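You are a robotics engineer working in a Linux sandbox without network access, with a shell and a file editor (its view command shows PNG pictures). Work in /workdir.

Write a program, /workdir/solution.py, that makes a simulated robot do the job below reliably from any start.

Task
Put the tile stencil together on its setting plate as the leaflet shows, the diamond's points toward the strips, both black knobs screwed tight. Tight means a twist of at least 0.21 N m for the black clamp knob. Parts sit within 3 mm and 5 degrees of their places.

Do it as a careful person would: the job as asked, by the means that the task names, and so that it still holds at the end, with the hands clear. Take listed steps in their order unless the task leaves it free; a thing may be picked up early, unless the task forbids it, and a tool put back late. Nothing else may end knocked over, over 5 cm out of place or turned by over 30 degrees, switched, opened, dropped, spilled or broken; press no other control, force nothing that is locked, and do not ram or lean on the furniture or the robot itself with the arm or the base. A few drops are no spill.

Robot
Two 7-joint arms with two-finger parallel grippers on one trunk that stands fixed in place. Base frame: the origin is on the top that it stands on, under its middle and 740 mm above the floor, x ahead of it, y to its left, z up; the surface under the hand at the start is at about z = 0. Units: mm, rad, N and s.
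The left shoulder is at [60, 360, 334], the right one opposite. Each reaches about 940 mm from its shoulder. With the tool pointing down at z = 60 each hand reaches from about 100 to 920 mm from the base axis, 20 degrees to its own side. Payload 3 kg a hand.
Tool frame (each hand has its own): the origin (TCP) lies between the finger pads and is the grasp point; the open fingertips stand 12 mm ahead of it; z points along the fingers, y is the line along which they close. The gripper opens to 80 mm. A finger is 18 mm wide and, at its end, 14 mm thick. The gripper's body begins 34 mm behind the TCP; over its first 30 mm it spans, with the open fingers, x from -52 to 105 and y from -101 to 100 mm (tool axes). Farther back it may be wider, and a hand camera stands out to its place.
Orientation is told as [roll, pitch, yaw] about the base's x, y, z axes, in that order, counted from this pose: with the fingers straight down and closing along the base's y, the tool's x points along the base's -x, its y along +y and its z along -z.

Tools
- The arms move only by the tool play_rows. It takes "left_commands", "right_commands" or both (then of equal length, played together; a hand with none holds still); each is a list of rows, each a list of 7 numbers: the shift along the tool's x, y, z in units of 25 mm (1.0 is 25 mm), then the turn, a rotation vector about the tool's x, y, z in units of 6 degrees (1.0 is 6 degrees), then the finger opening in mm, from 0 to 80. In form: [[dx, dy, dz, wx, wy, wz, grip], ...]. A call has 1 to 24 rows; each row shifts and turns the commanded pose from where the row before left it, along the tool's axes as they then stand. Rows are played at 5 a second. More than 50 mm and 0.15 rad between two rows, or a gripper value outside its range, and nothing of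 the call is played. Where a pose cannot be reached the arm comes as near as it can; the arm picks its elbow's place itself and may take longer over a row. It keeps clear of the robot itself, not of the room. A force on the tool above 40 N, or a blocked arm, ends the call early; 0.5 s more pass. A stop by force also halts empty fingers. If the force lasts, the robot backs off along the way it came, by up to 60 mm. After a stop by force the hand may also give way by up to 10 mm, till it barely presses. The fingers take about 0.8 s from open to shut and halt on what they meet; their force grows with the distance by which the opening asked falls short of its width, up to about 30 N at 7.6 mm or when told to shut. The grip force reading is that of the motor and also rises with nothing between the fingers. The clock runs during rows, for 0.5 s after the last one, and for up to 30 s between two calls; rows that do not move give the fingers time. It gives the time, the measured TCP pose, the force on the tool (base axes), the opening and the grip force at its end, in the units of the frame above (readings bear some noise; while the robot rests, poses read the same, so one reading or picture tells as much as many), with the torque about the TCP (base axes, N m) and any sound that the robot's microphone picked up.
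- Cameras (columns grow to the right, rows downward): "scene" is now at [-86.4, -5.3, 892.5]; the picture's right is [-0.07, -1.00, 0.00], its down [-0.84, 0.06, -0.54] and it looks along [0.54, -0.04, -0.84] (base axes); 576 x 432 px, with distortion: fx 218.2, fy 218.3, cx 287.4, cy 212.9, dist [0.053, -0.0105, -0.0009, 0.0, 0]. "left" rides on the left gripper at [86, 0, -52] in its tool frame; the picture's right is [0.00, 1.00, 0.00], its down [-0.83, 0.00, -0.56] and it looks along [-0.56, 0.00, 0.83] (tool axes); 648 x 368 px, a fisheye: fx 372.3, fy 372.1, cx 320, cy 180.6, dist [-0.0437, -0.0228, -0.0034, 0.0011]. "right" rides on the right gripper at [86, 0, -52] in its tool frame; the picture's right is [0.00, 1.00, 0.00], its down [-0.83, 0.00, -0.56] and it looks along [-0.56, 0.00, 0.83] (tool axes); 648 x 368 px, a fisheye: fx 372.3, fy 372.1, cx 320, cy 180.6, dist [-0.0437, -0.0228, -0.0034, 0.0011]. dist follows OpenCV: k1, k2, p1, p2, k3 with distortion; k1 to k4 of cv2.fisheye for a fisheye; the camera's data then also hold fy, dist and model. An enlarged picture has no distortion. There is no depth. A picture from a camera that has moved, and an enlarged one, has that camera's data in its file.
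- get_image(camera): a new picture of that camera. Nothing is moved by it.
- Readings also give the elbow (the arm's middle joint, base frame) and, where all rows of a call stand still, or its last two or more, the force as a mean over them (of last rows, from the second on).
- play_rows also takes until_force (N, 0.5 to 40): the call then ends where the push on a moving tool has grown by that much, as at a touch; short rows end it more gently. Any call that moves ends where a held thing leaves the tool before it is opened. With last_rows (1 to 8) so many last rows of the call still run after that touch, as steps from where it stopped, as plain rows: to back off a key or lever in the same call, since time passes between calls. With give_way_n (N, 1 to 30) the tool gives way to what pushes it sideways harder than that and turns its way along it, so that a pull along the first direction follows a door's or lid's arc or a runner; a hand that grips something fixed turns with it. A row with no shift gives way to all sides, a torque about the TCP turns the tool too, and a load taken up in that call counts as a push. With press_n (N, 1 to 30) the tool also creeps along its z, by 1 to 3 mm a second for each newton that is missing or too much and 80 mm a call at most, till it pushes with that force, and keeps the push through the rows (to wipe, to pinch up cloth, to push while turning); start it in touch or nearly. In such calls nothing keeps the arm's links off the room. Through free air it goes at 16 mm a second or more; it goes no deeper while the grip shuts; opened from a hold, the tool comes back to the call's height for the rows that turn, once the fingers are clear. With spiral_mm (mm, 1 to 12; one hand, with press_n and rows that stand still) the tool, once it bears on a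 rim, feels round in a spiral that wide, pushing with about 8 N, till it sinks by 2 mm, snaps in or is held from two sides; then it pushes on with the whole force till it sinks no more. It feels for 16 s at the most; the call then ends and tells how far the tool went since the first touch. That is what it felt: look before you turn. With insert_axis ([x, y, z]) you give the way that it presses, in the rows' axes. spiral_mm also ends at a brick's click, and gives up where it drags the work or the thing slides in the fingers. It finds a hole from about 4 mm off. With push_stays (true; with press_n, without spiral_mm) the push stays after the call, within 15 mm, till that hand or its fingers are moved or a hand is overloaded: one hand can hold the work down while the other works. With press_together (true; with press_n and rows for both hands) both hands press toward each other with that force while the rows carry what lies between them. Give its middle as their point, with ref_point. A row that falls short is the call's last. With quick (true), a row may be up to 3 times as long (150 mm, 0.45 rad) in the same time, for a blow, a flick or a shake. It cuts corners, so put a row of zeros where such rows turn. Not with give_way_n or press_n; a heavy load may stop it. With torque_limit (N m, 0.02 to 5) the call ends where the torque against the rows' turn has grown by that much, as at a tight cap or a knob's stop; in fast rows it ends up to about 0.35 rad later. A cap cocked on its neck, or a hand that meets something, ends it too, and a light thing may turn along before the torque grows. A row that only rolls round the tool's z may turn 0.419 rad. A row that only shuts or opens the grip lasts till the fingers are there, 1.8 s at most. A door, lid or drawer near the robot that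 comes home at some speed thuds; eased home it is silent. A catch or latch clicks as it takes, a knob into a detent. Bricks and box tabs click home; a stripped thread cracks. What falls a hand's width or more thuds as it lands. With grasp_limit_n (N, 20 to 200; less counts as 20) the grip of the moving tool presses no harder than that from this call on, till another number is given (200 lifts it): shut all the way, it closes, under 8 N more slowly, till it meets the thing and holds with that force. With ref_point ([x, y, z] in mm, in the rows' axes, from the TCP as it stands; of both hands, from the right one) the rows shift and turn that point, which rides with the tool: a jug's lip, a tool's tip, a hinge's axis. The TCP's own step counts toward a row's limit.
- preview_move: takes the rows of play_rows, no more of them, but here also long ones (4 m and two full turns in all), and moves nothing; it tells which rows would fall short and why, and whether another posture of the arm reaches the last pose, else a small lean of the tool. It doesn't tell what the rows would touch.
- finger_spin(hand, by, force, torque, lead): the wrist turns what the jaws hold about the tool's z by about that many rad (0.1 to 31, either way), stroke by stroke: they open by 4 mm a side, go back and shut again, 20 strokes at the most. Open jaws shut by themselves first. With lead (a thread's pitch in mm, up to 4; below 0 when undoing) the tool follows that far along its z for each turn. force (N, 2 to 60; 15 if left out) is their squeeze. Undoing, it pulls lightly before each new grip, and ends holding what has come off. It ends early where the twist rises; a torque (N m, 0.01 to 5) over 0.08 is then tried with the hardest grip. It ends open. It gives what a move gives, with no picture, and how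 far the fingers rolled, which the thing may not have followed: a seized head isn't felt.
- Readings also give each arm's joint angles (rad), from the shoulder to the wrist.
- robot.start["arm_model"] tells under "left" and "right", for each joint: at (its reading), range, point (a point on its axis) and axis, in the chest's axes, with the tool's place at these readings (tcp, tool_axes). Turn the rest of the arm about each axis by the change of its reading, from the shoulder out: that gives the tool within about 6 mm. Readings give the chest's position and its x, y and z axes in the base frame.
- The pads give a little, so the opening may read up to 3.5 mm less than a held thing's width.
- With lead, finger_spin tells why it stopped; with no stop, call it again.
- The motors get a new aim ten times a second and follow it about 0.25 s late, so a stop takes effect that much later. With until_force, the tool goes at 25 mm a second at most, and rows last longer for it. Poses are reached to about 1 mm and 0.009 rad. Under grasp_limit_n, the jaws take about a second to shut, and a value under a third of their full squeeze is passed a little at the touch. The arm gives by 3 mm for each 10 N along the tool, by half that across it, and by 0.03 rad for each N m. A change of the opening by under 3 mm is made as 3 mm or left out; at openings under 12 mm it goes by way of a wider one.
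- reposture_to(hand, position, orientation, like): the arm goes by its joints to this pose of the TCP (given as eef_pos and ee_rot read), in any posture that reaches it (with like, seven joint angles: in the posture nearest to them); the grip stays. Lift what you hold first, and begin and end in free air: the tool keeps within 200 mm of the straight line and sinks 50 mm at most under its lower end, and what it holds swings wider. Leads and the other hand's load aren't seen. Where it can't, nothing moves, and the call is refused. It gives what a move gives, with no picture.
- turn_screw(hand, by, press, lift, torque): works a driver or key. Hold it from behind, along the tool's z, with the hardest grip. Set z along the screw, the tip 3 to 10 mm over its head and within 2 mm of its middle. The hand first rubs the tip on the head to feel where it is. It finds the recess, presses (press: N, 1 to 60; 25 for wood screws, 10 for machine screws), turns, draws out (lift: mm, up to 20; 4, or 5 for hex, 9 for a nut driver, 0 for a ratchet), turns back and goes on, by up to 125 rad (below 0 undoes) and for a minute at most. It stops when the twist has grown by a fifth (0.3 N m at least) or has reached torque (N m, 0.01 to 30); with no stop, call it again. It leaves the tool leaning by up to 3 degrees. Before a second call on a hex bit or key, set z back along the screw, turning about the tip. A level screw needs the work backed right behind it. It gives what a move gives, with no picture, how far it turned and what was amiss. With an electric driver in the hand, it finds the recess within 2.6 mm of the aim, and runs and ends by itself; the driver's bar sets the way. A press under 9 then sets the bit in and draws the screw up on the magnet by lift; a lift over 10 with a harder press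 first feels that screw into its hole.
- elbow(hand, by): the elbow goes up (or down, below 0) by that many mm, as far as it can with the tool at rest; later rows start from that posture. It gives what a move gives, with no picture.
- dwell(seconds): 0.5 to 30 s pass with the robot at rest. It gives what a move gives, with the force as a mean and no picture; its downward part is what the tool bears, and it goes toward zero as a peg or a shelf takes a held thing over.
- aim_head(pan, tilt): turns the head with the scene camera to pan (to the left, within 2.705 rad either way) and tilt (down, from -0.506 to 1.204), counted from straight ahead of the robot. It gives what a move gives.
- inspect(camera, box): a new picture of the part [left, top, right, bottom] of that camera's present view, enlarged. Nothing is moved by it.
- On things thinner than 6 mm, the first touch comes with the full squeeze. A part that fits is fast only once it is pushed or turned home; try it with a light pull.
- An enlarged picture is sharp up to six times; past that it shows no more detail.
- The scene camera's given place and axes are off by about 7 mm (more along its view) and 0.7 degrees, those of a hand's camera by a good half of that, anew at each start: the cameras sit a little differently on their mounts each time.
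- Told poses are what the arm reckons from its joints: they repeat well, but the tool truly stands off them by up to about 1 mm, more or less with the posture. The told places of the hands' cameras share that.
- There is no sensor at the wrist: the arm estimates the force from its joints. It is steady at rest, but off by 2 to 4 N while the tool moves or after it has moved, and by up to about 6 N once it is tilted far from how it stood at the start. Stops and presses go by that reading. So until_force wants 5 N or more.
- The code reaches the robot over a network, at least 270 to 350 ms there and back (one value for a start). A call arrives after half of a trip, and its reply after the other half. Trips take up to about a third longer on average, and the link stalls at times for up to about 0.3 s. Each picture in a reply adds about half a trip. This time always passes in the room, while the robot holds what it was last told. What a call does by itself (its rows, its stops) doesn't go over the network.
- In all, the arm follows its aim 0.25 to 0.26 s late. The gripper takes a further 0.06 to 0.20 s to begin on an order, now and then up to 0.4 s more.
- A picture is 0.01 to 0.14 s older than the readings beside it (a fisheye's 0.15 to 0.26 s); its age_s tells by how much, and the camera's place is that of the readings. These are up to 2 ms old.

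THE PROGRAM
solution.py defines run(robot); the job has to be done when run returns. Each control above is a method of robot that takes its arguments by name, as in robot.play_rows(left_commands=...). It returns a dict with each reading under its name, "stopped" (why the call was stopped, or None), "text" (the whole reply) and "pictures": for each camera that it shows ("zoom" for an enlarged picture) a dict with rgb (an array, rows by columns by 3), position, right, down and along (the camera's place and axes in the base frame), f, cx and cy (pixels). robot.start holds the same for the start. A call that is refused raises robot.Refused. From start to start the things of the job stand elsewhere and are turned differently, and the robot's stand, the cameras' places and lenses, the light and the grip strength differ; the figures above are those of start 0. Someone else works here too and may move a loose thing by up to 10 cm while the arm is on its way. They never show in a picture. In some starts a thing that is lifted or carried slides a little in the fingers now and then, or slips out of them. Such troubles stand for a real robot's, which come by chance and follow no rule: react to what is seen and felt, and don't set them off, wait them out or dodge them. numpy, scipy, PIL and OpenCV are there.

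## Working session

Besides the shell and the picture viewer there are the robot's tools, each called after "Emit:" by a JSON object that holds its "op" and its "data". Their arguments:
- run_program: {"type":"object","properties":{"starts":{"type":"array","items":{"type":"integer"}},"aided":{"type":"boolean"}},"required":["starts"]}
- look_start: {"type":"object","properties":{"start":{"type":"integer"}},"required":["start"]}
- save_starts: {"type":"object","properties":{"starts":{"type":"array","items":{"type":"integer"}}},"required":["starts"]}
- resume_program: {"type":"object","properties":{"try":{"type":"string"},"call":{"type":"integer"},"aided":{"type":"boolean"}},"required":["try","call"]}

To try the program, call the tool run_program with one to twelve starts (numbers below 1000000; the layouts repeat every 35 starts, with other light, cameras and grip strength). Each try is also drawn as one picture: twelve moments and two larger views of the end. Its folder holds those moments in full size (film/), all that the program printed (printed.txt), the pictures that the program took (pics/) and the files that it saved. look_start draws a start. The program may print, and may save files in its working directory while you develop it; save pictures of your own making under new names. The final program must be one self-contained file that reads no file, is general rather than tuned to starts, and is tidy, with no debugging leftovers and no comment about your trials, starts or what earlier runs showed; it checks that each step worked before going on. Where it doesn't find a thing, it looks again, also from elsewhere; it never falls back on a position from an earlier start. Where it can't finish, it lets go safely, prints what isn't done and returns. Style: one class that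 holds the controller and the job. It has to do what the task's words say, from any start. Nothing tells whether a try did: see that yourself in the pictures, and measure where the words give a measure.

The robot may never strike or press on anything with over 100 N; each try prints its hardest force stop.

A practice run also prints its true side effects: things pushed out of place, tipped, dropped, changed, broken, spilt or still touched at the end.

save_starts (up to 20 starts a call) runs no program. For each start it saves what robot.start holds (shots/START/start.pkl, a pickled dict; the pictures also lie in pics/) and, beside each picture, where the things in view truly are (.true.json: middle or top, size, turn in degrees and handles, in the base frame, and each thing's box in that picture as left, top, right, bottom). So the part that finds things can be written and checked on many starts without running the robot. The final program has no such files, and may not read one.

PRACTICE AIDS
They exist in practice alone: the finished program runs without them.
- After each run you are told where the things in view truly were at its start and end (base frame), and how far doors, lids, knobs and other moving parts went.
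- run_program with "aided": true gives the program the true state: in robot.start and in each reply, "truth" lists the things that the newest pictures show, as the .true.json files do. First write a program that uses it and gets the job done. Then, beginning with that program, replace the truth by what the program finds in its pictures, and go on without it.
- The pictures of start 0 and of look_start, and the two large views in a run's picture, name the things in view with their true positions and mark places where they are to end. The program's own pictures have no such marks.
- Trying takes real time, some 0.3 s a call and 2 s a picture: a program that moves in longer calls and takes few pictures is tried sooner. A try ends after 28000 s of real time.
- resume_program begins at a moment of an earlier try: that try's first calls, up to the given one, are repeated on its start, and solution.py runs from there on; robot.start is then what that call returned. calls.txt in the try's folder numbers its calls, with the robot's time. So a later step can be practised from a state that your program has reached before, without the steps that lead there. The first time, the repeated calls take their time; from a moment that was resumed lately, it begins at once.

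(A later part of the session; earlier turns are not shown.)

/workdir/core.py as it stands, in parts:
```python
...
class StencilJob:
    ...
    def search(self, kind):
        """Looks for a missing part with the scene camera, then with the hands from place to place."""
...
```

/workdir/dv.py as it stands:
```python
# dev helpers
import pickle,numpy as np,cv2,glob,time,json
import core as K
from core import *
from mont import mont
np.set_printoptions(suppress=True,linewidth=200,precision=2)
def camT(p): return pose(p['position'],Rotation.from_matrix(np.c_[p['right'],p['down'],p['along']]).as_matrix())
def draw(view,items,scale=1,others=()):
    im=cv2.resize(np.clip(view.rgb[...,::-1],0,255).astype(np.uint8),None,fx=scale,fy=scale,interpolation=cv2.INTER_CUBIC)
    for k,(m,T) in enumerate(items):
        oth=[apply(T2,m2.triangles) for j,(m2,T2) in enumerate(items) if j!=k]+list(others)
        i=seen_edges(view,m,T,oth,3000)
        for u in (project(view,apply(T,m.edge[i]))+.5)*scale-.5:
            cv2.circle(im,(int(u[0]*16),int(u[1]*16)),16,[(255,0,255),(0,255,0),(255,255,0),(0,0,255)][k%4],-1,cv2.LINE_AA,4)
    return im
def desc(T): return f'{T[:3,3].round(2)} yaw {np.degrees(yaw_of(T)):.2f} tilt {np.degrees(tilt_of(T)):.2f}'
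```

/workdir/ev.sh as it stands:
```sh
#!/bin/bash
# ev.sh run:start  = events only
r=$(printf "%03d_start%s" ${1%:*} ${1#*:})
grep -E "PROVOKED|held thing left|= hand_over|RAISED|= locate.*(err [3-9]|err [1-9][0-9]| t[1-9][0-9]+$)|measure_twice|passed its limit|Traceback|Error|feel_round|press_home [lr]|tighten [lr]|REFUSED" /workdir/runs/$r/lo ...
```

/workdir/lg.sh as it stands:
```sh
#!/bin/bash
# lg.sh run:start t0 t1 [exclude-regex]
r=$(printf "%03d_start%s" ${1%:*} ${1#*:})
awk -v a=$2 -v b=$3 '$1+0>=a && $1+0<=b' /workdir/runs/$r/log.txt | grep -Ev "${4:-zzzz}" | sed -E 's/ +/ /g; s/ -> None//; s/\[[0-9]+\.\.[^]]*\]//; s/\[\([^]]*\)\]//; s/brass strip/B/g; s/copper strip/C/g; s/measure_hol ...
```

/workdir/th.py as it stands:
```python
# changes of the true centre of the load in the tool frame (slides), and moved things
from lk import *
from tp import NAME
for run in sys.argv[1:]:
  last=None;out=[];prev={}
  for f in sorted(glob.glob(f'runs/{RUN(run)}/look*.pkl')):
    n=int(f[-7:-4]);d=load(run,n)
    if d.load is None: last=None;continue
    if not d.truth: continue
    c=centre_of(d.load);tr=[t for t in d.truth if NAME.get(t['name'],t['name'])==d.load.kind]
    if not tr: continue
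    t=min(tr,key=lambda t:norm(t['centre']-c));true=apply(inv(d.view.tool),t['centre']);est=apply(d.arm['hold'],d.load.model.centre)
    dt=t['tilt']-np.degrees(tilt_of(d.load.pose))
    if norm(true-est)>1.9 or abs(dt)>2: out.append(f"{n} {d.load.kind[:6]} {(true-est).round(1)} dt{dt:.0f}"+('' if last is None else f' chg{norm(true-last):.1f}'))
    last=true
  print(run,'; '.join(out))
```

Emit:
{"op": "run_program", "data": {"starts": [41,42,43,45,46,47,49,50], "aided": true}}

```text
start 41: the program ran to its end; ended at 1279 s after 515 calls; force stops 0; side effects: none; picture: runs/017_start41/film.png
truly, at the start (base frame, mm): setting plate middle [355.0, 162.0, 19.0], turned 83.0 degrees; stencil frame middle [412.0, -172.0, 31.0], turned 177.0 degrees; brass strip middle [248.0, 415.0, 23.0], turned -90.0 degrees; copper strip middle [303.0, 415.0, 23.0], turned -90.0 degrees; brass strip middle [413.0, 415.0, 23.0], turned -90.0 degrees; copper strip middle [358.0, 415.0, 23.0], turned -90.0 degrees; brass ring middle [303.0, -20.0, 23.0], turned -90.0 degrees; brass ring middle [178.0, -7.0, 19.0], turned 90.0 degrees; brass ring middle [145.0, -105.0, 11.0], turned -84.0 degrees; brass ring middle [236.0, -75.0, 23.0], turned 23.0 degrees; copper diamond middle [211.0, -143.0, 23.0], turned -81.0 degrees; stencil handle middle [545.0, 427.0, 34.0], turned -177.0 degrees; black clamp knob middle [132.0, -168.0, 10.0], turned 117.0 degrees; black clamp knob middle [266.0, -177.0, 22.0], turned 119.0 degrees; stencil leaflet middle [638.0, 150.0, 133.0], turned -88.0 degrees; stencil ware board middle [353.0, 150.0, 10.0], turned -90.0 degrees
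truly, at the end (base frame, mm): setting plate middle [355.0, 162.0, 19.0], turned 82.0 degrees; stencil frame middle [355.0, 162.0, 37.0], turned 82.0 degrees; brass strip middle [331.0, 166.0, 29.0], turned 82.0 degrees; copper strip middle [358.0, 186.0, 29.0], turned 172.0 degrees; brass strip middle [378.0, 159.0, 29.0], turned -98.0 degrees; copper strip middle [352.0, 138.0, 29.0], turned -8.0 degrees; brass ring middle [395.0, 109.0, 29.0], turned -82.0 degrees; brass ring middle [313.0, 217.0, 29.0], turned 79.0 degrees; brass ring middle [408.0, 204.0, 29.0], turned 63.0 degrees; brass ring middle [300.0, 121.0, 29.0], turned 69.0 degrees; copper diamond middle [354.0, 162.0, 29.0], turned -53.0 degrees; stencil handle middle [355.0, 162.0, 65.0], turned -98.0 degrees; black clamp knob middle [367.0, 249.0, 53.0], turned 0.0 degrees; black clamp knob middle [343.0, 75.0, 53.0], turned 83.0 degrees
Setback: the right arm did not get through: stopped in row 7 (right hand): the held thing left the tool; the commanded pose is now the measured one
Setback: the left arm did not get through: the held thing left the tool
Setback: found no way to take the knob

start 42: the program ran to its end; ended at 1126 s after 446 calls; force stops 0; side effects: none; picture: runs/017_start42/film.png
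truly, at the start (base frame, mm): setting plate middle [330.0, 61.0, 19.0], turned 11.0 degrees; stencil frame middle [430.0, -194.0, 31.0], turned -93.0 degrees; brass strip middle [248.0, 315.0, 23.0], turned -90.0 degrees; copper strip middle [303.0, 315.0, 23.0], turned -90.0 degrees; brass strip middle [413.0, 315.0, 23.0], turned -90.0 degrees; copper strip middle [358.0, 315.0, 23.0], turned -90.0 degrees; brass ring middle [293.0, -191.0, 23.0], turned -8.0 degrees; brass ring middle [140.0, -87.0, 11.0], turned -12.0 degrees; brass ring middle [166.0, -164.0, 11.0], turned 171.0 degrees; brass ring middle [231.0, -192.0, 23.0], turned -90.0 degrees; copper diamond middle [293.0, -253.0, 23.0], turned -89.0 degrees; stencil handle middle [478.0, 315.0, 37.0], turned -90.0 degrees; black clamp knob middle [208.0, -275.0, 22.0], turned -48.0 degrees; black clamp knob middle [278.0, -309.0, 22.0], turned 5.0 degrees; stencil leaflet middle [638.0, 32.0, 133.0], turned -92.0 degrees; stencil ware board middle [353.0, 50.0, 10.0], turned -90.0 degrees
truly, at the end (base frame, mm): setting plate middle [330.0, 61.0, 19.0], turned 11.0 degrees; stencil frame middle [330.0, 61.0, 37.0], turned -80.0 degrees; brass strip middle [353.0, 66.0, 29.0], turned -80.0 degrees; copper strip middle [325.0, 85.0, 29.0], turned 10.0 degrees; brass strip middle [306.0, 57.0, 29.0], turned -80.0 degrees; copper strip middle [334.0, 38.0, 29.0], turned 10.0 degrees; brass ring middle [368.0, 118.0, 29.0], turned -22.0 degrees; brass ring middle [273.0, 100.0, 29.0], turned -116.0 degrees; brass ring middle [386.0, 23.0, 29.0], turned 165.0 degrees; brass ring middle [291.0, 5.0, 29.0], turned -100.0 degrees; copper diamond middle [330.0, 62.0, 29.0], turned -34.0 degrees; stencil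 handle middle [330.0, 61.0, 65.0], turned 100.0 degrees; black clamp knob middle [345.0, -25.0, 53.0], turned 75.0 degrees; black clamp knob middle [314.0, 148.0, 53.0], turned 128.0 degrees
Setback: the right arm did not get through: the held thing left the tool
Setback: the ring did not go home

start 43: the program ran to its end; ended at 1351 s after 552 calls; force stops 0; side effects: none; picture: runs/017_start43/film.png
truly, at the start (base frame, mm): setting plate middle [353.0, 150.0, 19.0], turned -90.0 degrees; stencil frame middle [493.0, -158.0, 31.0], turned -173.0 degrees; brass strip middle [248.0, 415.0, 23.0], turned -90.0 degrees; copper strip middle [303.0, 415.0, 23.0], turned -90.0 degrees; brass strip middle [413.0, 415.0, 23.0], turned -90.0 degrees; copper strip middle [358.0, 415.0, 23.0], turned -90.0 degrees; brass ring middle [132.0, -4.0, 11.0], turned -102.0 degrees; brass ring middle [303.0, -92.0, 23.0], turned -90.0 degrees; brass ring middle [284.0, -25.0, 23.0], turned 146.0 degrees; brass ring middle [178.0, -69.0, 19.0], turned -6.0 degrees; copper diamond middle [241.0, -163.0, 23.0], turned -168.0 degrees; stencil handle middle [480.0, 491.0, 37.0], turned 81.0 degrees; black clamp knob middle [171.0, -218.0, 10.0], turned 33.0 degrees; black clamp knob middle [266.0, -250.0, 22.0], turned -128.0 degrees; stencil leaflet middle [639.0, 162.0, 133.0], turned -88.0 degrees
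truly, at the end (base frame, mm): setting plate middle [353.0, 150.0, 19.0], turned -90.0 degrees; stencil frame middle [353.0, 150.0, 37.0], turned -90.0 degrees; brass strip middle [377.0, 151.0, 29.0], turned 90.0 degrees; copper strip middle [353.0, 126.0, 29.0], turned 0.0 degrees; brass strip middle [329.0, 151.0, 29.0], turned -90.0 degrees; copper strip middle [353.0, 175.0, 29.0], turned 0.0 degrees; brass ring middle [401.0, 103.0, 29.0], turned 71.0 degrees; brass ring middle [305.0, 103.0, 29.0], turned -88.0 degrees; brass ring middle [401.0, 199.0, 29.0], turned 169.0 degrees; brass ring middle [304.0, 199.0, 29.0], turned -5.0 degrees; copper diamond middle [353.0, 151.0, 29.0], turned 135.0 degrees; stencil handle middle [352.0, 151.0, 65.0], turned 90.0 degrees; black clamp knob middle [352.0, 62.0, 53.0], turned 172.0 degrees; black clamp knob middle [353.0, 238.0, 53.0], turned -151.0 degrees
Setback: the left arm did not get through: the held thing left the tool
Setback: the left arm did not get through: stopped in row 10 (left hand): the held thing left the tool; the commanded pose is now the measured one
Setback: the right arm did not get through: the held thing left the tool
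Setback: the left arm did not get through: the held thing left the tool
Setback: the left arm did not get through: stopped in row 3 (left hand): the held thing left the tool; the commanded pose is now the measured one

start 45: the program ran to its end; ended at 1248 s after 467 calls; force stops 0; side effects: none; picture: runs/017_start45/film.png
truly, at the start (base frame, mm): setting plate middle [375.0, 128.0, 19.0], turned 105.0 degrees; stencil frame middle [428.0, -115.0, 31.0], turned -90.0 degrees; brass strip middle [248.0, 415.0, 23.0], turned -90.0 degrees; copper strip middle [303.0, 415.0, 23.0], turned -90.0 degrees; brass strip middle [413.0, 415.0, 23.0], turned -90.0 degrees; copper strip middle [358.0, 415.0, 23.0], turned -90.0 degrees; brass ring middle [217.0, -93.0, 23.0], turned -107.0 degrees; brass ring middle [303.0, -92.0, 23.0], turned -90.0 degrees; brass ring middle [210.0, 21.0, 23.0], turned 92.0 degrees; brass ring middle [146.0, -2.0, 11.0], turned 74.0 degrees; copper diamond middle [189.0, -221.0, 23.0], turned -39.0 degrees; stencil handle middle [485.0, 499.0, 37.0], turned -75.0 degrees; black clamp knob middle [254.0, -232.0, 22.0], turned -107.0 degrees; black clamp knob middle [200.0, -161.0, 22.0], turned -35.0 degrees; stencil leaflet middle [638.0, 80.0, 133.0], turned -90.0 degrees; stencil ware board middle [353.0, 150.0, 10.0], turned -90.0 degrees
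truly, at the end (base frame, mm): setting plate middle [375.0, 128.0, 19.0], turned 105.0 degrees; stencil frame middle [375.0, 128.0, 37.0], turned -75.0 degrees; brass strip middle [398.0, 134.0, 29.0], turned 105.0 degrees; copper strip middle [381.0, 105.0, 29.0], turned -165.0 degrees; brass strip middle [352.0, 122.0, 29.0], turned -75.0 degrees; copper strip middle [369.0, 151.0, 29.0], turned 15.0 degrees; brass ring middle [409.0, 187.0, 29.0], turned -104.0 degrees; brass ring middle [316.0, 162.0, 29.0], turned -45.0 degrees; brass ring middle [341.0, 69.0, 29.0], turned 86.0 degrees; brass ring middle [435.0, 94.0, 29.0], turned 122.0 degrees; copper diamond middle [375.0, 128.0, 29.0], turned 60.0 degrees; stencil handle middle [375.0, 128.0, 65.0], turned -75.0 degrees; black clamp knob middle [398.0, 43.0, 53.0], turned 81.0 degrees; black clamp knob middle [351.0, 213.0, 53.0], turned -2.0 degrees
Setback: the left arm did not get through: stopped in row 6 (left hand): the held thing left the tool; the commanded pose is now the measured one
Setback: it found no way there; nothing moved

start 46: the program ran to its end; ended at 692 s after 203 calls; force stops 0; side effects: none; picture: runs/017_start46/film.png
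truly, at the start (base frame, mm): setting plate middle [353.0, 150.0, 19.0], turned -90.0 degrees; stencil frame middle [467.0, -199.0, 31.0], turned -111.0 degrees; brass strip middle [248.0, 415.0, 23.0], turned -90.0 degrees; copper strip middle [303.0, 415.0, 23.0], turned -90.0 degrees; brass strip middle [413.0, 415.0, 23.0], turned -90.0 degrees; copper strip middle [358.0, 415.0, 23.0], turned -90.0 degrees; brass ring middle [303.0, -20.0, 23.0], turned -90.0 degrees; brass ring middle [305.0, -119.0, 23.0], turned 82.0 degrees; brass ring middle [166.0, 4.0, 17.0], turned 83.0 degrees; brass ring middle [230.0, -116.0, 23.0], turned -52.0 degrees; copper diamond middle [177.0, -205.0, 19.0], turned -154.0 degrees; stencil handle middle [478.0, 415.0, 37.0], turned -90.0 degrees; black clamp knob middle [266.0, -254.0, 22.0], turned -83.0 degrees; black clamp knob middle [156.0, -260.0, 10.0], turned 176.0 degrees; stencil leaflet middle [639.0, 164.0, 133.0], turned -92.0 degrees; stencil ware board middle [353.0, 150.0, 10.0], turned -90.0 degrees
truly, at the end (base frame, mm): setting plate middle [353.0, 150.0, 19.0], turned -90.0 degrees; stencil frame middle [353.0, 150.0, 37.0], turned -90.0 degrees; brass strip middle [329.0, 150.0, 29.0], turned 90.0 degrees; copper strip middle [303.0, 415.0, 23.0], turned -90.0 degrees; brass strip middle [394.0, 417.0, 14.0], turned -90.0 degrees; copper strip middle [358.0, 415.0, 23.0], turned -90.0 degrees; brass ring middle [303.0, -20.0, 23.0], turned -90.0 degrees; brass ring middle [305.0, -119.0, 23.0], turned 82.0 degrees; brass ring middle [166.0, 4.0, 17.0], turned 83.0 degrees; brass ring middle [230.0, -116.0, 23.0], turned -52.0 degrees; copper diamond middle [177.0, -205.0, 19.0], turned -154.0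 degrees; stencil handle middle [478.0, 415.0, 37.0], turned -90.0 degrees; black clamp knob middle [266.0, -254.0, 22.0], turned -83.0 degrees; black clamp knob middle [156.0, -260.0, 10.0], turned 176.0 degrees
Setback: the left arm did not get through: stopped in row 7 (left hand): the held thing left the tool; the commanded pose is now the measured one
Setback: found no way to take the brass strip
Setback: found no way to take the brass strip
Setback: found no way to take the brass strip
Setback: found no way to take the brass strip
Setback: found no way to take the brass strip
Setback: found no way to take the brass strip
Setback: found no way to take the brass strip
Setback: found no way to take the brass strip
Setback: found no way to take the brass strip
Setback: found no way to take the brass strip
Setback: found no way to take the brass strip
Not done: 1 x brass strip
Not done: 2 x copper strip
Not done: 4 x ring
Not done: 1 x diamond
Not done: 1 x handle
Not done: 2 x knob

start 47: the program ran to its end; ended at 1358 s after 567 calls; force stops 1, the hardest at 40 N; side effects: none; picture: runs/017_start47/film.png
truly, at the start (base frame, mm): setting plate middle [373.0, 121.0, 19.0], turned 141.0 degrees; stencil frame middle [368.0, -304.0, 31.0], turned 88.0 degrees; brass strip middle [248.0, 365.0, 23.0], turned -90.0 degrees; copper strip middle [303.0, 365.0, 23.0], turned -90.0 degrees; brass strip middle [413.0, 365.0, 23.0], turned -90.0 degrees; copper strip middle [358.0, 365.0, 23.0], turned -90.0 degrees; brass ring middle [151.0, -90.0, 11.0], turned -178.0 degrees; brass ring middle [303.0, -142.0, 23.0], turned -90.0 degrees; brass ring middle [254.0, -83.0, 23.0], turned -5.0 degrees; brass ring middle [231.0, -142.0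, 23.0], turned -90.0 degrees; copper diamond middle [159.0, -194.0, 11.0], turned -133.0 degrees; stencil handle middle [538.0, 423.0, 34.0], turned 119.0 degrees; black clamp knob middle [194.0, -249.0, 22.0], turned 169.0 degrees; black clamp knob middle [203.0, -304.0, 22.0], turned -162.0 degrees; stencil leaflet middle [635.0, 100.0, 133.0], turned -90.0 degrees; stencil ware board middle [353.0, 100.0, 10.0], turned -90.0 degrees
truly, at the end (base frame, mm): setting plate middle [372.0, 122.0, 19.0], turned 141.0 degrees; stencil frame middle [372.0, 122.0, 37.0], turned -129.0 degrees; brass strip middle [390.0, 107.0, 29.0], turned -129.0 degrees; copper strip middle [357.0, 103.0, 29.0], turned -39.0 degrees; brass strip middle [353.0, 137.0, 29.0], turned 51.0 degrees; copper strip middle [387.0, 141.0, 29.0], turned -39.0 degrees; brass ring middle [304.0, 115.0, 29.0], turned -158.0 degrees; brass ring middle [440.0, 130.0, 29.0], turned -115.0 degrees; brass ring middle [365.0, 191.0, 29.0], turned -114.0 degrees; brass ring middle [379.0, 55.0, 29.0], turned -144.0 degrees; copper diamond middle [371.0, 122.0, 29.0], turned -82.0 degrees; stencil handle middle [372.0, 122.0, 65.0], turned -129.0 degrees; black clamp knob middle [428.0, 190.0, 53.0], turned -99.0 degrees; black clamp knob middle [316.0, 54.0, 53.0], turned 8.0 degrees
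Setback: the left arm did not get through: the held thing left the tool
Setback: the right arm did not get through: the held thing left the tool
Setback: the left arm did not get through: stopped in row 14 (left hand): the arm was blocked (hand on something outside); the commanded pose is now the measured one
Setback: the left arm did not get through: stopped in row 2 (left hand): the force on the tool passed its limit at 40 N (the readings are from after the stop); the commanded pose is now the measured one
Setback: the fingers missed the knob
Setback: the left arm did not get through: the held thing left the tool

start 49: the program ran to its end; ended at 1243 s after 466 calls; force stops 1, the hardest at 40 N; side effects: none; picture: runs/017_start49/film.png
truly, at the start (base frame, mm): setting plate middle [353.0, 150.0, 19.0], turned -90.0 degrees; stencil frame middle [428.0, -115.0, 31.0], turned -90.0 degrees; brass strip middle [248.0, 415.0, 23.0], turned -90.0 degrees; copper strip middle [303.0, 415.0, 23.0], turned -90.0 degrees; brass strip middle [413.0, 415.0, 23.0], turned -90.0 degrees; copper strip middle [358.0, 415.0, 23.0], turned -90.0 degrees; brass ring middle [149.0, -36.0, 11.0], turned 96.0 degrees; brass ring middle [303.0, -92.0, 23.0], turned -90.0 degrees; brass ring middle [251.0, -21.0, 23.0], turned 167.0 degrees; brass ring middle [231.0, -92.0, 23.0], turned -90.0 degrees; copper diamond middle [143.0, -203.0, 11.0], turned 84.0 degrees; stencil handle middle [456.0, 393.0, 37.0], turned -91.0 degrees; black clamp knob middle [178.0, -139.0, 11.0], turned -90.0 degrees; black clamp knob middle [260.0, -268.0, 22.0], turned 127.0 degrees; stencil leaflet middle [633.0, 125.0, 133.0], turned -90.0 degrees; stencil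 ware board middle [353.0, 150.0, 10.0], turned -90.0 degrees
truly, at the end (base frame, mm): setting plate middle [353.0, 151.0, 19.0], turned -90.0 degrees; stencil frame middle [353.0, 151.0, 37.0], turned -90.0 degrees; brass strip middle [377.0, 151.0, 29.0], turned 90.0 degrees; copper strip middle [353.0, 127.0, 29.0], turned 180.0 degrees; brass strip middle [329.0, 151.0, 29.0], turned -90.0 degrees; copper strip middle [353.0, 175.0, 29.0], turned 180.0 degrees; brass ring middle [401.0, 103.0, 29.0], turned -57.0 degrees; brass ring middle [305.0, 199.0, 29.0], turned -62.0 degrees; brass ring middle [401.0, 199.0, 29.0], turned -146.0 degrees; brass ring middle [304.0, 103.0, 29.0], turned -87.0 degrees; copper diamond middle [353.0, 151.0, 29.0], turned 46.0 degrees; stencil handle middle [352.0, 151.0, 65.0], turned -91.0 degrees; black clamp knob middle [352.0, 63.0, 53.0], turned 148.0 degrees; black clamp knob middle [353.0, 239.0, 53.0], turned 113.0 degrees
Setback: the left arm did not get through: the held thing left the tool

start 50: the program ran to its end; ended at 1587 s after 757 calls; force stops 4, the hardest at 40 N; side effects: none; picture: runs/017_start50/film.png
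truly, at the start (base frame, mm): setting plate middle [353.0, 150.0, 19.0], turned -90.0 degrees; stencil frame middle [428.0, -115.0, 31.0], turned -90.0 degrees; brass strip middle [248.0, 415.0, 23.0], turned -90.0 degrees; copper strip middle [303.0, 415.0, 23.0], turned -90.0 degrees; brass strip middle [413.0, 415.0, 23.0], turned -90.0 degrees; copper strip middle [358.0, 415.0, 23.0], turned -90.0 degrees; brass ring middle [244.0, -14.0, 23.0], turned 105.0 degrees; brass ring middle [165.0, 27.0, 11.0], turned 66.0 degrees; brass ring middle [162.0, -39.0, 11.0], turned 93.0 degrees; brass ring middle [173.0, -115.0, 18.0], turned -57.0 degrees; copper diamond middle [304.0, -262.0, 23.0], turned -169.0 degrees; stencil handle middle [538.0, 487.0, 35.0], turned -33.0 degrees; black clamp knob middle [192.0, -251.0, 22.0], turned -95.0 degrees; black clamp knob middle [157.0, -193.0, 10.0], turned -118.0 degrees; stencil leaflet middle [639.0, 160.0, 133.0], turned -90.0 degrees; stencil ware board middle [353.0, 150.0, 10.0], turned -90.0 degrees
truly, at the end (base frame, mm): setting plate middle [353.0, 150.0, 19.0], turned -90.0 degrees; stencil frame middle [353.0, 150.0, 37.0], turned -90.0 degrees; brass strip middle [377.0, 150.0, 29.0], turned -90.0 degrees; copper strip middle [397.0, 25.0, 27.0], turned 50.0 degrees; brass strip middle [329.0, 150.0, 29.0], turned -90.0 degrees; copper strip middle [353.0, 174.0, 29.0], turned 0.0 degrees; brass ring middle [244.0, -14.0, 23.0], turned 105.0 degrees; brass ring middle [165.0, 27.0, 11.0], turned 66.0 degrees; brass ring middle [162.0, -39.0, 11.0], turned 93.0 degrees; brass ring middle [173.0, -115.0, 18.0], turned -57.0 degrees; copper diamond middle [304.0, -262.0, 23.0], turned -169.0 degrees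; stencil handle middle [539.0, 487.0, 35.0], turned -33.0 degrees; black clamp knob middle [192.0, -251.0, 22.0], turned -95.0 degrees; black clamp knob middle [157.0, -193.0, 10.0], turned -118.0 degrees
Setback: the frame is not seen in the fingers
Setback: the frame is not seen in the fingers
Setback: the left arm did not get through: the held thing left the tool
Setback: the right arm did not get through: None
Setback: the right arm did not get through: the held thing left the tool
Setback: the right arm did not get through: stopped (right hand): the arm was blocked (hand on something outside); the commanded pose is now the measured one
Setback: the fingers missed the brass strip
Setback: the fingers missed the brass strip
Setback: the left arm did not get through: the held thing left the tool
Setback: the copper strip is not where it was
Setback: the left arm did not get through: the held thing left the tool
Setback: found no way to take the copper strip
Setback: the fingers missed the copper strip
Setback: the fingers missed the copper strip
Setback: the copper strip would not go in
Setback: the copper strip would not go in
Setback: the copper strip would not go in
Setback: the copper strip would not go in
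Setback: the left arm did not get through: the held thing left the tool
Setback: the left arm did not get through: the held thing left the tool
Not done: 2 x copper strip
Not done: 4 x ring
Not done: 1 x diamond
Not done: 1 x handle
Not done: 2 x knob
```

```bash
cd /workdir; for s in 46 50; do echo == $s; ./ev.sh 17:$s | awk '!/no way/ || c++<2' | awk '!/= locate/ || d++<22' | head -75; done
```

```text
== 46
 219 # 97  row 7 (left hand): the held thing left the tool
 221 take ('the left arm did not get through: stopped in row 7 (left hand): the held thing left the tool
 290 approach ('found no way to take the B')
 315 approach ('found no way to take the B')
== 50
 167 measure_hold ('the frame is not seen in the fingers')
 198 measure_hold ('the frame is not seen in the fingers')
 346 ## PROVOKED slip B (267,425,217 y-116 t4)
 359 = locate -> None B(260,430,6 y-114 t87) TRUE err 9 y-118 t90 
 411 take ('the right arm did not get through: None')
 418 ## PROVOKED slip B (377,129,76 y-90 t85)
 421 put_down ('the right arm did not get through: the held thing left the tool')
 436 reposture ('the right arm did not get through: stopped (right hand): the arm was blocked (hand on somethi
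 436 survey ('the right arm did not get through: stopped (right hand): the arm was blocked (hand on something 
 450 measure_twice score 0.67 (379,126,33 y-90 t90)
 466 measure_twice score 0.71 (379,126,33 y-89 t90)
 509 # 229  row 1 (left hand): the force on the tool passed its limit at 40 N (the readings are from after the
 510 take ('the fingers missed the B')
 530 # 241  row 1 (left hand): the force on the tool passed its limit at 40 N (the readings are from after the
 531 take ('the fingers missed the B')
 612 = hand_over -> left 
 705 ## PROVOKED slip C (354,173,46 y-0 t0)
 716 = locate -> None C(353,165,7 y-0 t0) TRUE err 14 y0 t2 
 723 locate ('the C is not where it was')
 785 measure_twice score 0.73 (301,414,9 y90 t11)
 785 = locate -> None C(301,414,9 y90 t0) TRUE err 4 y-90 t12 
 815 ## PROVOKED slip C (362,314,87 y41 t1)
 828 = locate -> None C(367,294,0 y-142 t73) TRUE err 15 y-142 t87 
 848 = locate -> None C(373,286,10 y-142 t110) TRUE err 12 y-142 t87 
 848 approach ('found no way to take the C')
 905 # 396  row 1 (right hand): the force on the tool passed its limit at 40 N (the readings are from after th
 907 take ('the fingers missed the C')
 924 # 408  row 1 (right hand): the force on the tool passed its limit at 40 N (the readings are from after th
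 925 take ('the fingers missed the C')
1007 = hand_over -> left 
1069 feel_round left (353,173,41 y180 t165) -> 12.45 
1085 feel_round left (352,174,41 y-179 t165) -> 12.46 
1099 feel_round left (352,174,41 y-180 t165) -> 12.86 
1101 insert ('the C would not go in')
1159 feel_round left (357,174,40 y0 t179) -> 12.22 
1177 feel_round left (357,174,40 y0 t179) -> 12.18 
1196 feel_round left (357,173,40 y0 t179) -> 11.75 
1197 insert ('the C would not go in')
1293 feel_round right (356,173,41 y0 t179) -> 10.89 
1319 feel_round right (349,173,41 y-179 t180) -> 10.70 
1338 feel_round right (349,173,41 y-179 t179) -> 10.58 
1340 insert ('the C would not go in')
1409 feel_round right (349,173,41 y-179 t179) -> 10.19 
1430 feel_round right (358,173,41 y0 t179) -> 10.31 
1454 feel_round right (357,173,41 y0 t179) -> 10.39 
1456 insert ('the C would not go in')
1528 ## PROVOKED slip C (353,174,45 y-179 t0)
1566 ## PROVOKED slip C (397,28,89 y-132 t7)
```

```bash
cd /workdir; export OMP_NUM_THREADS=1 OPENBLAS_NUM_THREADS=1; W=165 ./lg.sh 17:50 150 235 "travel.*False|take_stock|reposture|line_up|set_grip|sightings|observe|approach|examine" | head -32; python3 th.py 17:50 | cut -c1-600
```

```text
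 156.4 travel right (354.5,-115.3,102.9 y-90.1 t179.5) -> True 
 156.4 look right -> view15 call 62 q[ 0.92 0.04 -0.22 2.79 0.01 0.32 -0.88] F[-0.9, -0.4, -0.6] 
 156.4 locate frame(428.2,-115.6,12.5 y89.9 t0.5) view15
 156.4 = locate frame(428.4,-115.7,12.2 y90.0 t0.1) TRUE err 0.8 y-90 t0 
 159.7 travel right (355.3,-115.7,73.1 y-90.0 t179.9)  -> True 
 159.7 take plan[right frame(428.4,-115.7,12.2 y90.0 t0.1) tool(355.4,-115.7,28.1 y-90.0 t179.9) grasp(0.0,73.0,16.0 y180.0 t180.0)]
 163.6 feel right (355.4,-115.7,28.1 y-90.0 t179.9) -> 1.13 at(355.4,-115.7,28.1 y-90.0 t180.0) F[0.0, -1.2, 1.6] 
 167.8 look right -> view16 call 69 q[ 0.97 0.13 -0.24 2.77 0.13 0.25 -0.97] F[-1.5, -0.4, -4.0] 
 167.8 measure_hold RAISED Setback('the frame is not seen in the fingers')
 167.8 take RAISED Setback('the frame is not seen in the fingers')
 167.8 install RAISED Setback('the frame is not seen in the fingers')
 171.8 put_down right
 175.0 travel right (332.1,-68.5,53.0 y-135.0 t180.0)  -> True 
 175.0 # 73 play_rows stopped in row 8 (right hand): the force on the tool changed by as much as was asked; the commanded pose now l | 
 177.7 feel right (332.1,-68.5,23.0 y-135.0 t180.0) 6.00 -> 5.40 at(332.7,-67.2,28.2 y-135.1 t179.6) F[0.1, -1.5, -5.5] 
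 184.5 install frame 
 186.5 travel right (332.4,-66.7,103.2 y-135.1 t179.6) -> True 
 186.5 look right -> view17 call 80 q[ 1.18 0.07 -0.35 2.73 0.07 0.35 -0.02] F[-0.5, -1.8, -1.0] 
 186.5 locate frame(384.3,-119.0,12.7 y44.9 t0.4) view17
 186.5 = locate frame(385.2,-119.5,12.3 y44.8 t0.2) TRUE err 1.3 y-135 t0 
 190.0 travel right (333.6,-67.6,73.0 y-135.2 t179.8)  -> True 
 190.0 take plan[right frame(385.2,-119.5,12.3 y44.8 t0.2) tool(333.7,-67.7,28.0 y-135.2 t179.8) grasp(0.0,73.0,16.0 y180.0 t180.0)]
 193.7 feel right (333.7,-67.7,28.0 y-135.2 t179.8) -> 0.47 at(333.7,-67.7,28.0 y-135.2 t179.8) F[-0.5, 1.0, 0.2] 
 198.0 look right -> view18 call 87 q[ 1.2 0.17 -0.34 2.71 0.21 0.28 -0.11] F[-0.2, -1.5, -5.0] 
 198.0 measure_hold RAISED Setback('the frame is not seen in the fingers')
 198.0 take RAISED Setback('the frame is not seen in the fingers')
 198.0 install RAISED Setback('the frame is not seen in the fingers')
 202.1 put_down right
 204.2 travel right (332.1,-68.5,53.0 y-135.0 t180.0)  -> True 
 204.2 # 91 play_rows stopped in row 8 (right hand): the force on the tool changed by as much as was asked; the commanded pose now l | 
 206.9 feel right (332.1,-68.5,23.0 y-135.0 t180.0) 6.00 -> 4.91 at(331.7,-67.6,27.8 y-134.9 t179.6) F[-0.8, -1.1, -3.7] 
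 214.1 survey 
17:50 63 copper [ 1.   0.9 -1.4] dt-0; 64 copper [ 1.4  1.8 -2. ] dt-0 chg0.9; 136 copper [-1.3  0.1  1.8] dt-0 chg2.5; 137 copper [-1.3 -0.2  1.5] dt-0 chg0.4
```

```bash
cd /workdir; export OMP_NUM_THREADS=1 OPENBLAS_NUM_THREADS=1; W=165 ./lg.sh 17:50 214 262 | grep -E "look|mh|mb"|head -8; python3 lk.py 17:50 a 2 1 15o 16o 18 20o
```

```text
 256.8 look left -> view19 call 106 q[ 0.63 0.65 0.36 1.8 -0.32 0.75 -1.2 ] F[1.8, 0.2, 0.8] 
```

View /workdir/v/a.png

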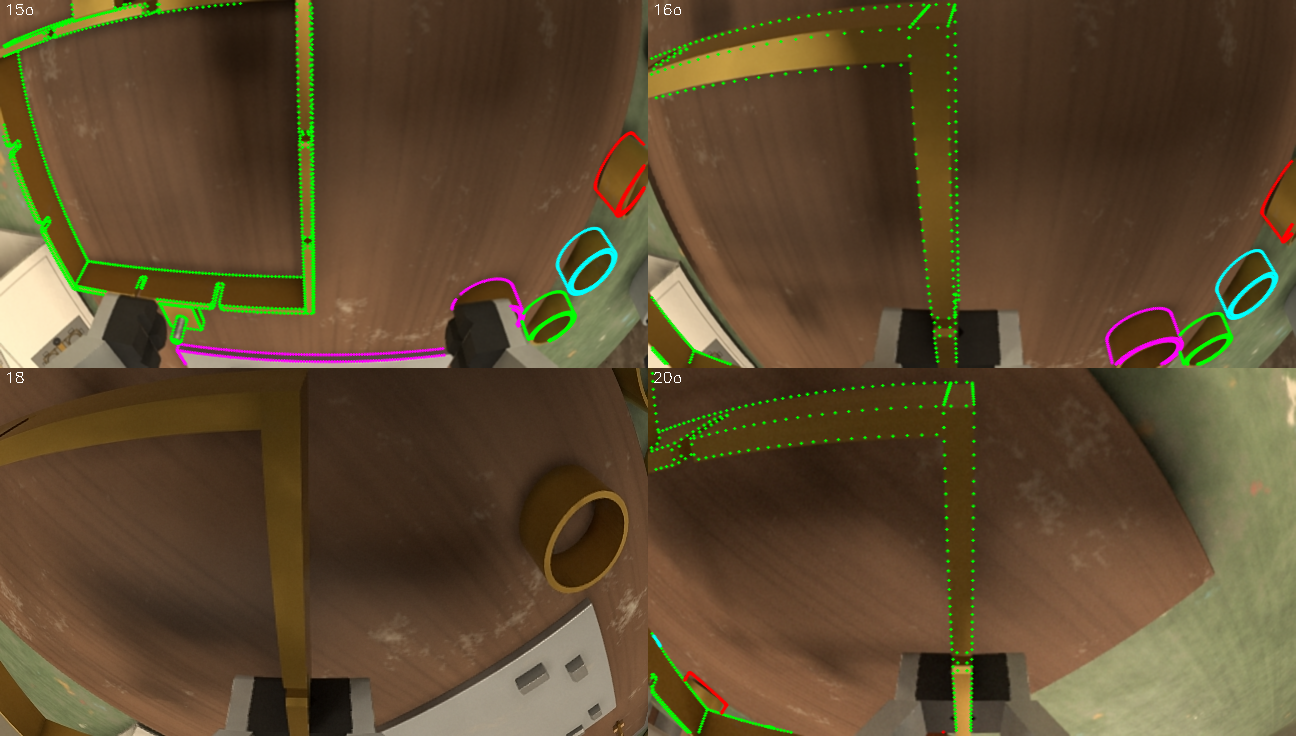

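```bash
cd /workdir; export OMP_NUM_THREADS=1 OPENBLAS_NUM_THREADS=1; cat > t16.py <<'E'
import re,sys,glob,numpy as np,collections
np.set_printoptions(precision=2,suppress=True)
S=collections.defaultdict(list);B=collections.defaultdict(list);Lc=collections.defaultdict(list)
for f in sorted(sum([glob.glob(f'runs/{r}_*/log.txt') for r in sys.argv[1:]],[])):
    kind='';prev=''
    for l in open(f):
        m=re.search(r' take plan\[\w+ ([a-z ]+)\(',l)
        if m: kind=m.group(1)
        m=re.search(r'measure_hold.* met ([\d.]+) col ([\d.]+) sh ([\d.]+)',l)
        if m: S[kind].append(list(map(float,m.groups())))
        m=re.search(r'measure_base (\w+).* met ([\d.]+) col ([\d.]+) sh ([\d.]+)',l)
        if m: B[m.group(1)].append(list(map(float,m.groups()[1:])))
        m=re.search(r'sightings ([a-z ]+)\(.* 25 -> .*score ([\d.]+) .* sh([\d.]+)',l)
        if m: Lc[m.group(1)].append(list(map(float,m.groups()[1:])))
for name,D in (('hold',S),('base',B),('locate',Lc)):
  for k,v in D.items():
    v=np.array(v);print(name,k,len(v),*[np.quantile(v[:,i],(0,.03,.1,.5)) for i in range(v.shape[1])])
E
python3 t16.py 015 016 017; W=165 ./lg.sh 17:50 330 440 "travel.*False|take_stock|line_up|sightings|observe|approach|examine" | head -40
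```

```text
hold frame 112 [0.55 0.56 0.58 0.67] [0.79 0.81 0.84 0.91] [0.19 0.19 0.2  0.3 ]
hold brass strip 153 [0.32 0.37 0.42 0.69] [0.59 0.67 0.76 0.9 ] [0.51 0.53 0.54 0.57]
hold copper strip 194 [0.48 0.54 0.59 0.72] [0.53 0.63 0.74 0.9 ] [0.51 0.53 0.53 0.56]
hold ring 164 [0.54 0.56 0.59 0.72] [0.87 0.9  0.94 0.98] [0.66 0.71 0.8  0.95]
hold diamond 48 [0.54 0.55 0.63 0.74] [0.56 0.68 0.89 0.99] [0.76 0.77 0.87 0.9 ]
hold handle 49 [0.55 0.56 0.6  0.66] [0.84 0.84 0.88 0.93] [0.86 0.86 0.89 0.92]
hold knob 99 [0.38 0.57 0.59 0.69] [0.91 0.93 0.95 0.97] [0.52 0.54 0.63 0.66]
base plate 107 [0.53 0.55 0.57 0.67] [0.32 0.34 0.4  0.61] [0.45 0.45 0.47 0.54]
base frame 778 [0.5  0.55 0.6  0.66] [0.66 0.79 0.82 0.89] [0.13 0.23 0.3  0.58]
locate frame 12 [0.78 0.79 0.81 0.86] [0.73 0.74 0.77 0.8 ]
locate brass strip 42 [0.59 0.6  0.6  0.78] [0.57 0.8  0.93 0.98]
locate copper strip 36 [0.   0.31 0.62 0.84] [0.   0.59 0.87 0.97]
locate ring 33 [0.   0.75 0.86 0.91] [0.   0.77 0.98 0.99]
locate diamond 6 [0.82 0.83 0.85 0.91] [0.94 0.94 0.95 0.97]
locate handle 8 [0.2  0.26 0.4  0.73] [0.7  0.74 0.85 0.92]
locate knob 21 [0.01 0.38 0.71 0.87] [0.7  0.7  0.72 0.73]
 333.0 travel left (249.1,443.9,70.3 y-90.0 t142.5)  -> True 
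 333.0 take plan[left B(249.1,415.2,12.2 y-90.0 t0.0) tool(249.1,416.5,34.5 y-90.0 t142.5) grasp(-1.4,0.0,22.4 y-0.0 t142.5)]
 336.6 feel left (249.1,416.5,34.5 y-90.0 t142.5) -> 1.58 at(249.1,416.5,34.5 y-90.0 t142.5) F[2.3, 0.5, -1.2] 
 338.7 set_grip left 0.00 -> 2.40 
 338.7 look left -> view32 call 158 q[-0.36 0.14 -0.17 2.98 1.03 0.68 0.02] F[2.3, 0.6, -1.2] 
 338.7 gauge_strip left hold(-12.5,-0.0,19.3 y0.0 t142.8) n1 met 0.80 col 0.98 sh 0.61 
 341.7 look left -> view33 call 160 q[-0.42 -0.07 -0.26 3.02 0.71 0.77 0.24] F[2.6, 0.6, -1.7] 
 341.7 mh view33 hold(-12.5,-0.1,19.3 y0.0 t142.8) world(248.6,436.8,53.6 y-89.5 t0.1) n1 met 0.76 col 0.90 sh 0.59 
 341.7 insert left 
 346.0 ## PROVOKED slip B (267.9,425.3,217.0 y-116.1 t4.8)
 349.8 travel RAISED Setback('the left arm did not get through: the held thing left the tool')
 349.8 insert RAISED Setback('the left arm did not get through: the held thing left the tool')
 349.8 install RAISED Setback('the left arm did not get through: the held thing left the tool')
 349.8 install B 
 359.8 travel left (325.2,397.5,134.0 y-25.1 t162.8) -> True 
 359.8 look left -> view34 call 168 q[-0.17 -0.29 0.11 2.96 -0.17 0.74 -3.51] F[1.1, 1.6, 0.6] 
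 359.8 locate B(267.3,425.6,17.4 y-116.6 t4.5) view34
 359.8 = locate B(260.9,430.0,6.0 y-114.0 t87.0) TRUE err 9.9 y-118 t90 [1.1s]
 369.1 travel left (311.1,411.2,112.2 y-21.2 t162.8) -> True 
 369.1 look left -> view35 call 171 q[-0.22 -0.24 0.09 3. -0.21 0.66 -3.47] F[1.7, 0.5, 0.9] 
 369.1 locate B(260.9,430.0,6.0 y-114.0 t87.0) view35
 369.1 = locate B(268.6,426.3,13.7 y-118.2 t89.8) TRUE err 2.0 y-118 t90 [1.3s]
 385.6 reposture left [-2.3 -0.2 0. 1. 0. 1.8 0. ] 
 390.7 reposture right [ 0.2 -0.45 0. 2.4 0. 1.19 0.2 ] 
 390.7 # 176 preview right hand would fall short: row 22 (row 22: the arm would meet the other arm; short by 19.0 mm and 0.017 rad; another posture of the arm reache
 390.7 # 177 preview right hand would fall short: row 22 (row 22: the arm would meet the other arm; short by 37.0 mm and 0.035 rad; another posture of the arm reache
 390.7 # 178 preview right hand would fall short: row 22 (row 22: the arm would meet the other arm; short by 9.0 mm and 0.035 rad; another posture of the arm reaches
 402.2 travel right (249.4,413.7,71.1 y-118.2 t172.8)  -> True 
 402.2 take plan[right B(268.6,426.3,13.7 y-118.2 t89.8) tool(252.0,418.6,26.4 y-118.2 t172.8) grasp(14.6,12.7,11.1 y-7.2 t90.2)]
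 406.3 feel right (252.2,419.0,23.4 y-118.2 t172.8) -> 1.90 at(252.2,419.0,23.4 y-118.2 t172.8) F[-1.5, -2.1, 4.2] 
 408.1 set_grip right 0.00 -> 21.00 
 411.1 take RAISED Setback('the right arm did not get through: None')
 411.1 install RAISED Setback('the right arm did not get through: None')
 413.2 put_down right
 418.0 ## PROVOKED slip B (377.9,129.1,76.5 y-90.1 t85.5)
 421.9 travel RAISED Setback('the right arm did not get through: the held thing left the tool')
 421.9 put_down RAISED Setback('the right arm did not get through: the held thing left the tool')
 423.4 set_grip right 0.00 -> 0.00 
 425.4 survey 
 429.5 # 195 reposture_to stopped (right hand): the arm was blocked (hand on something outside); the commanded pose is now the measured | 
```

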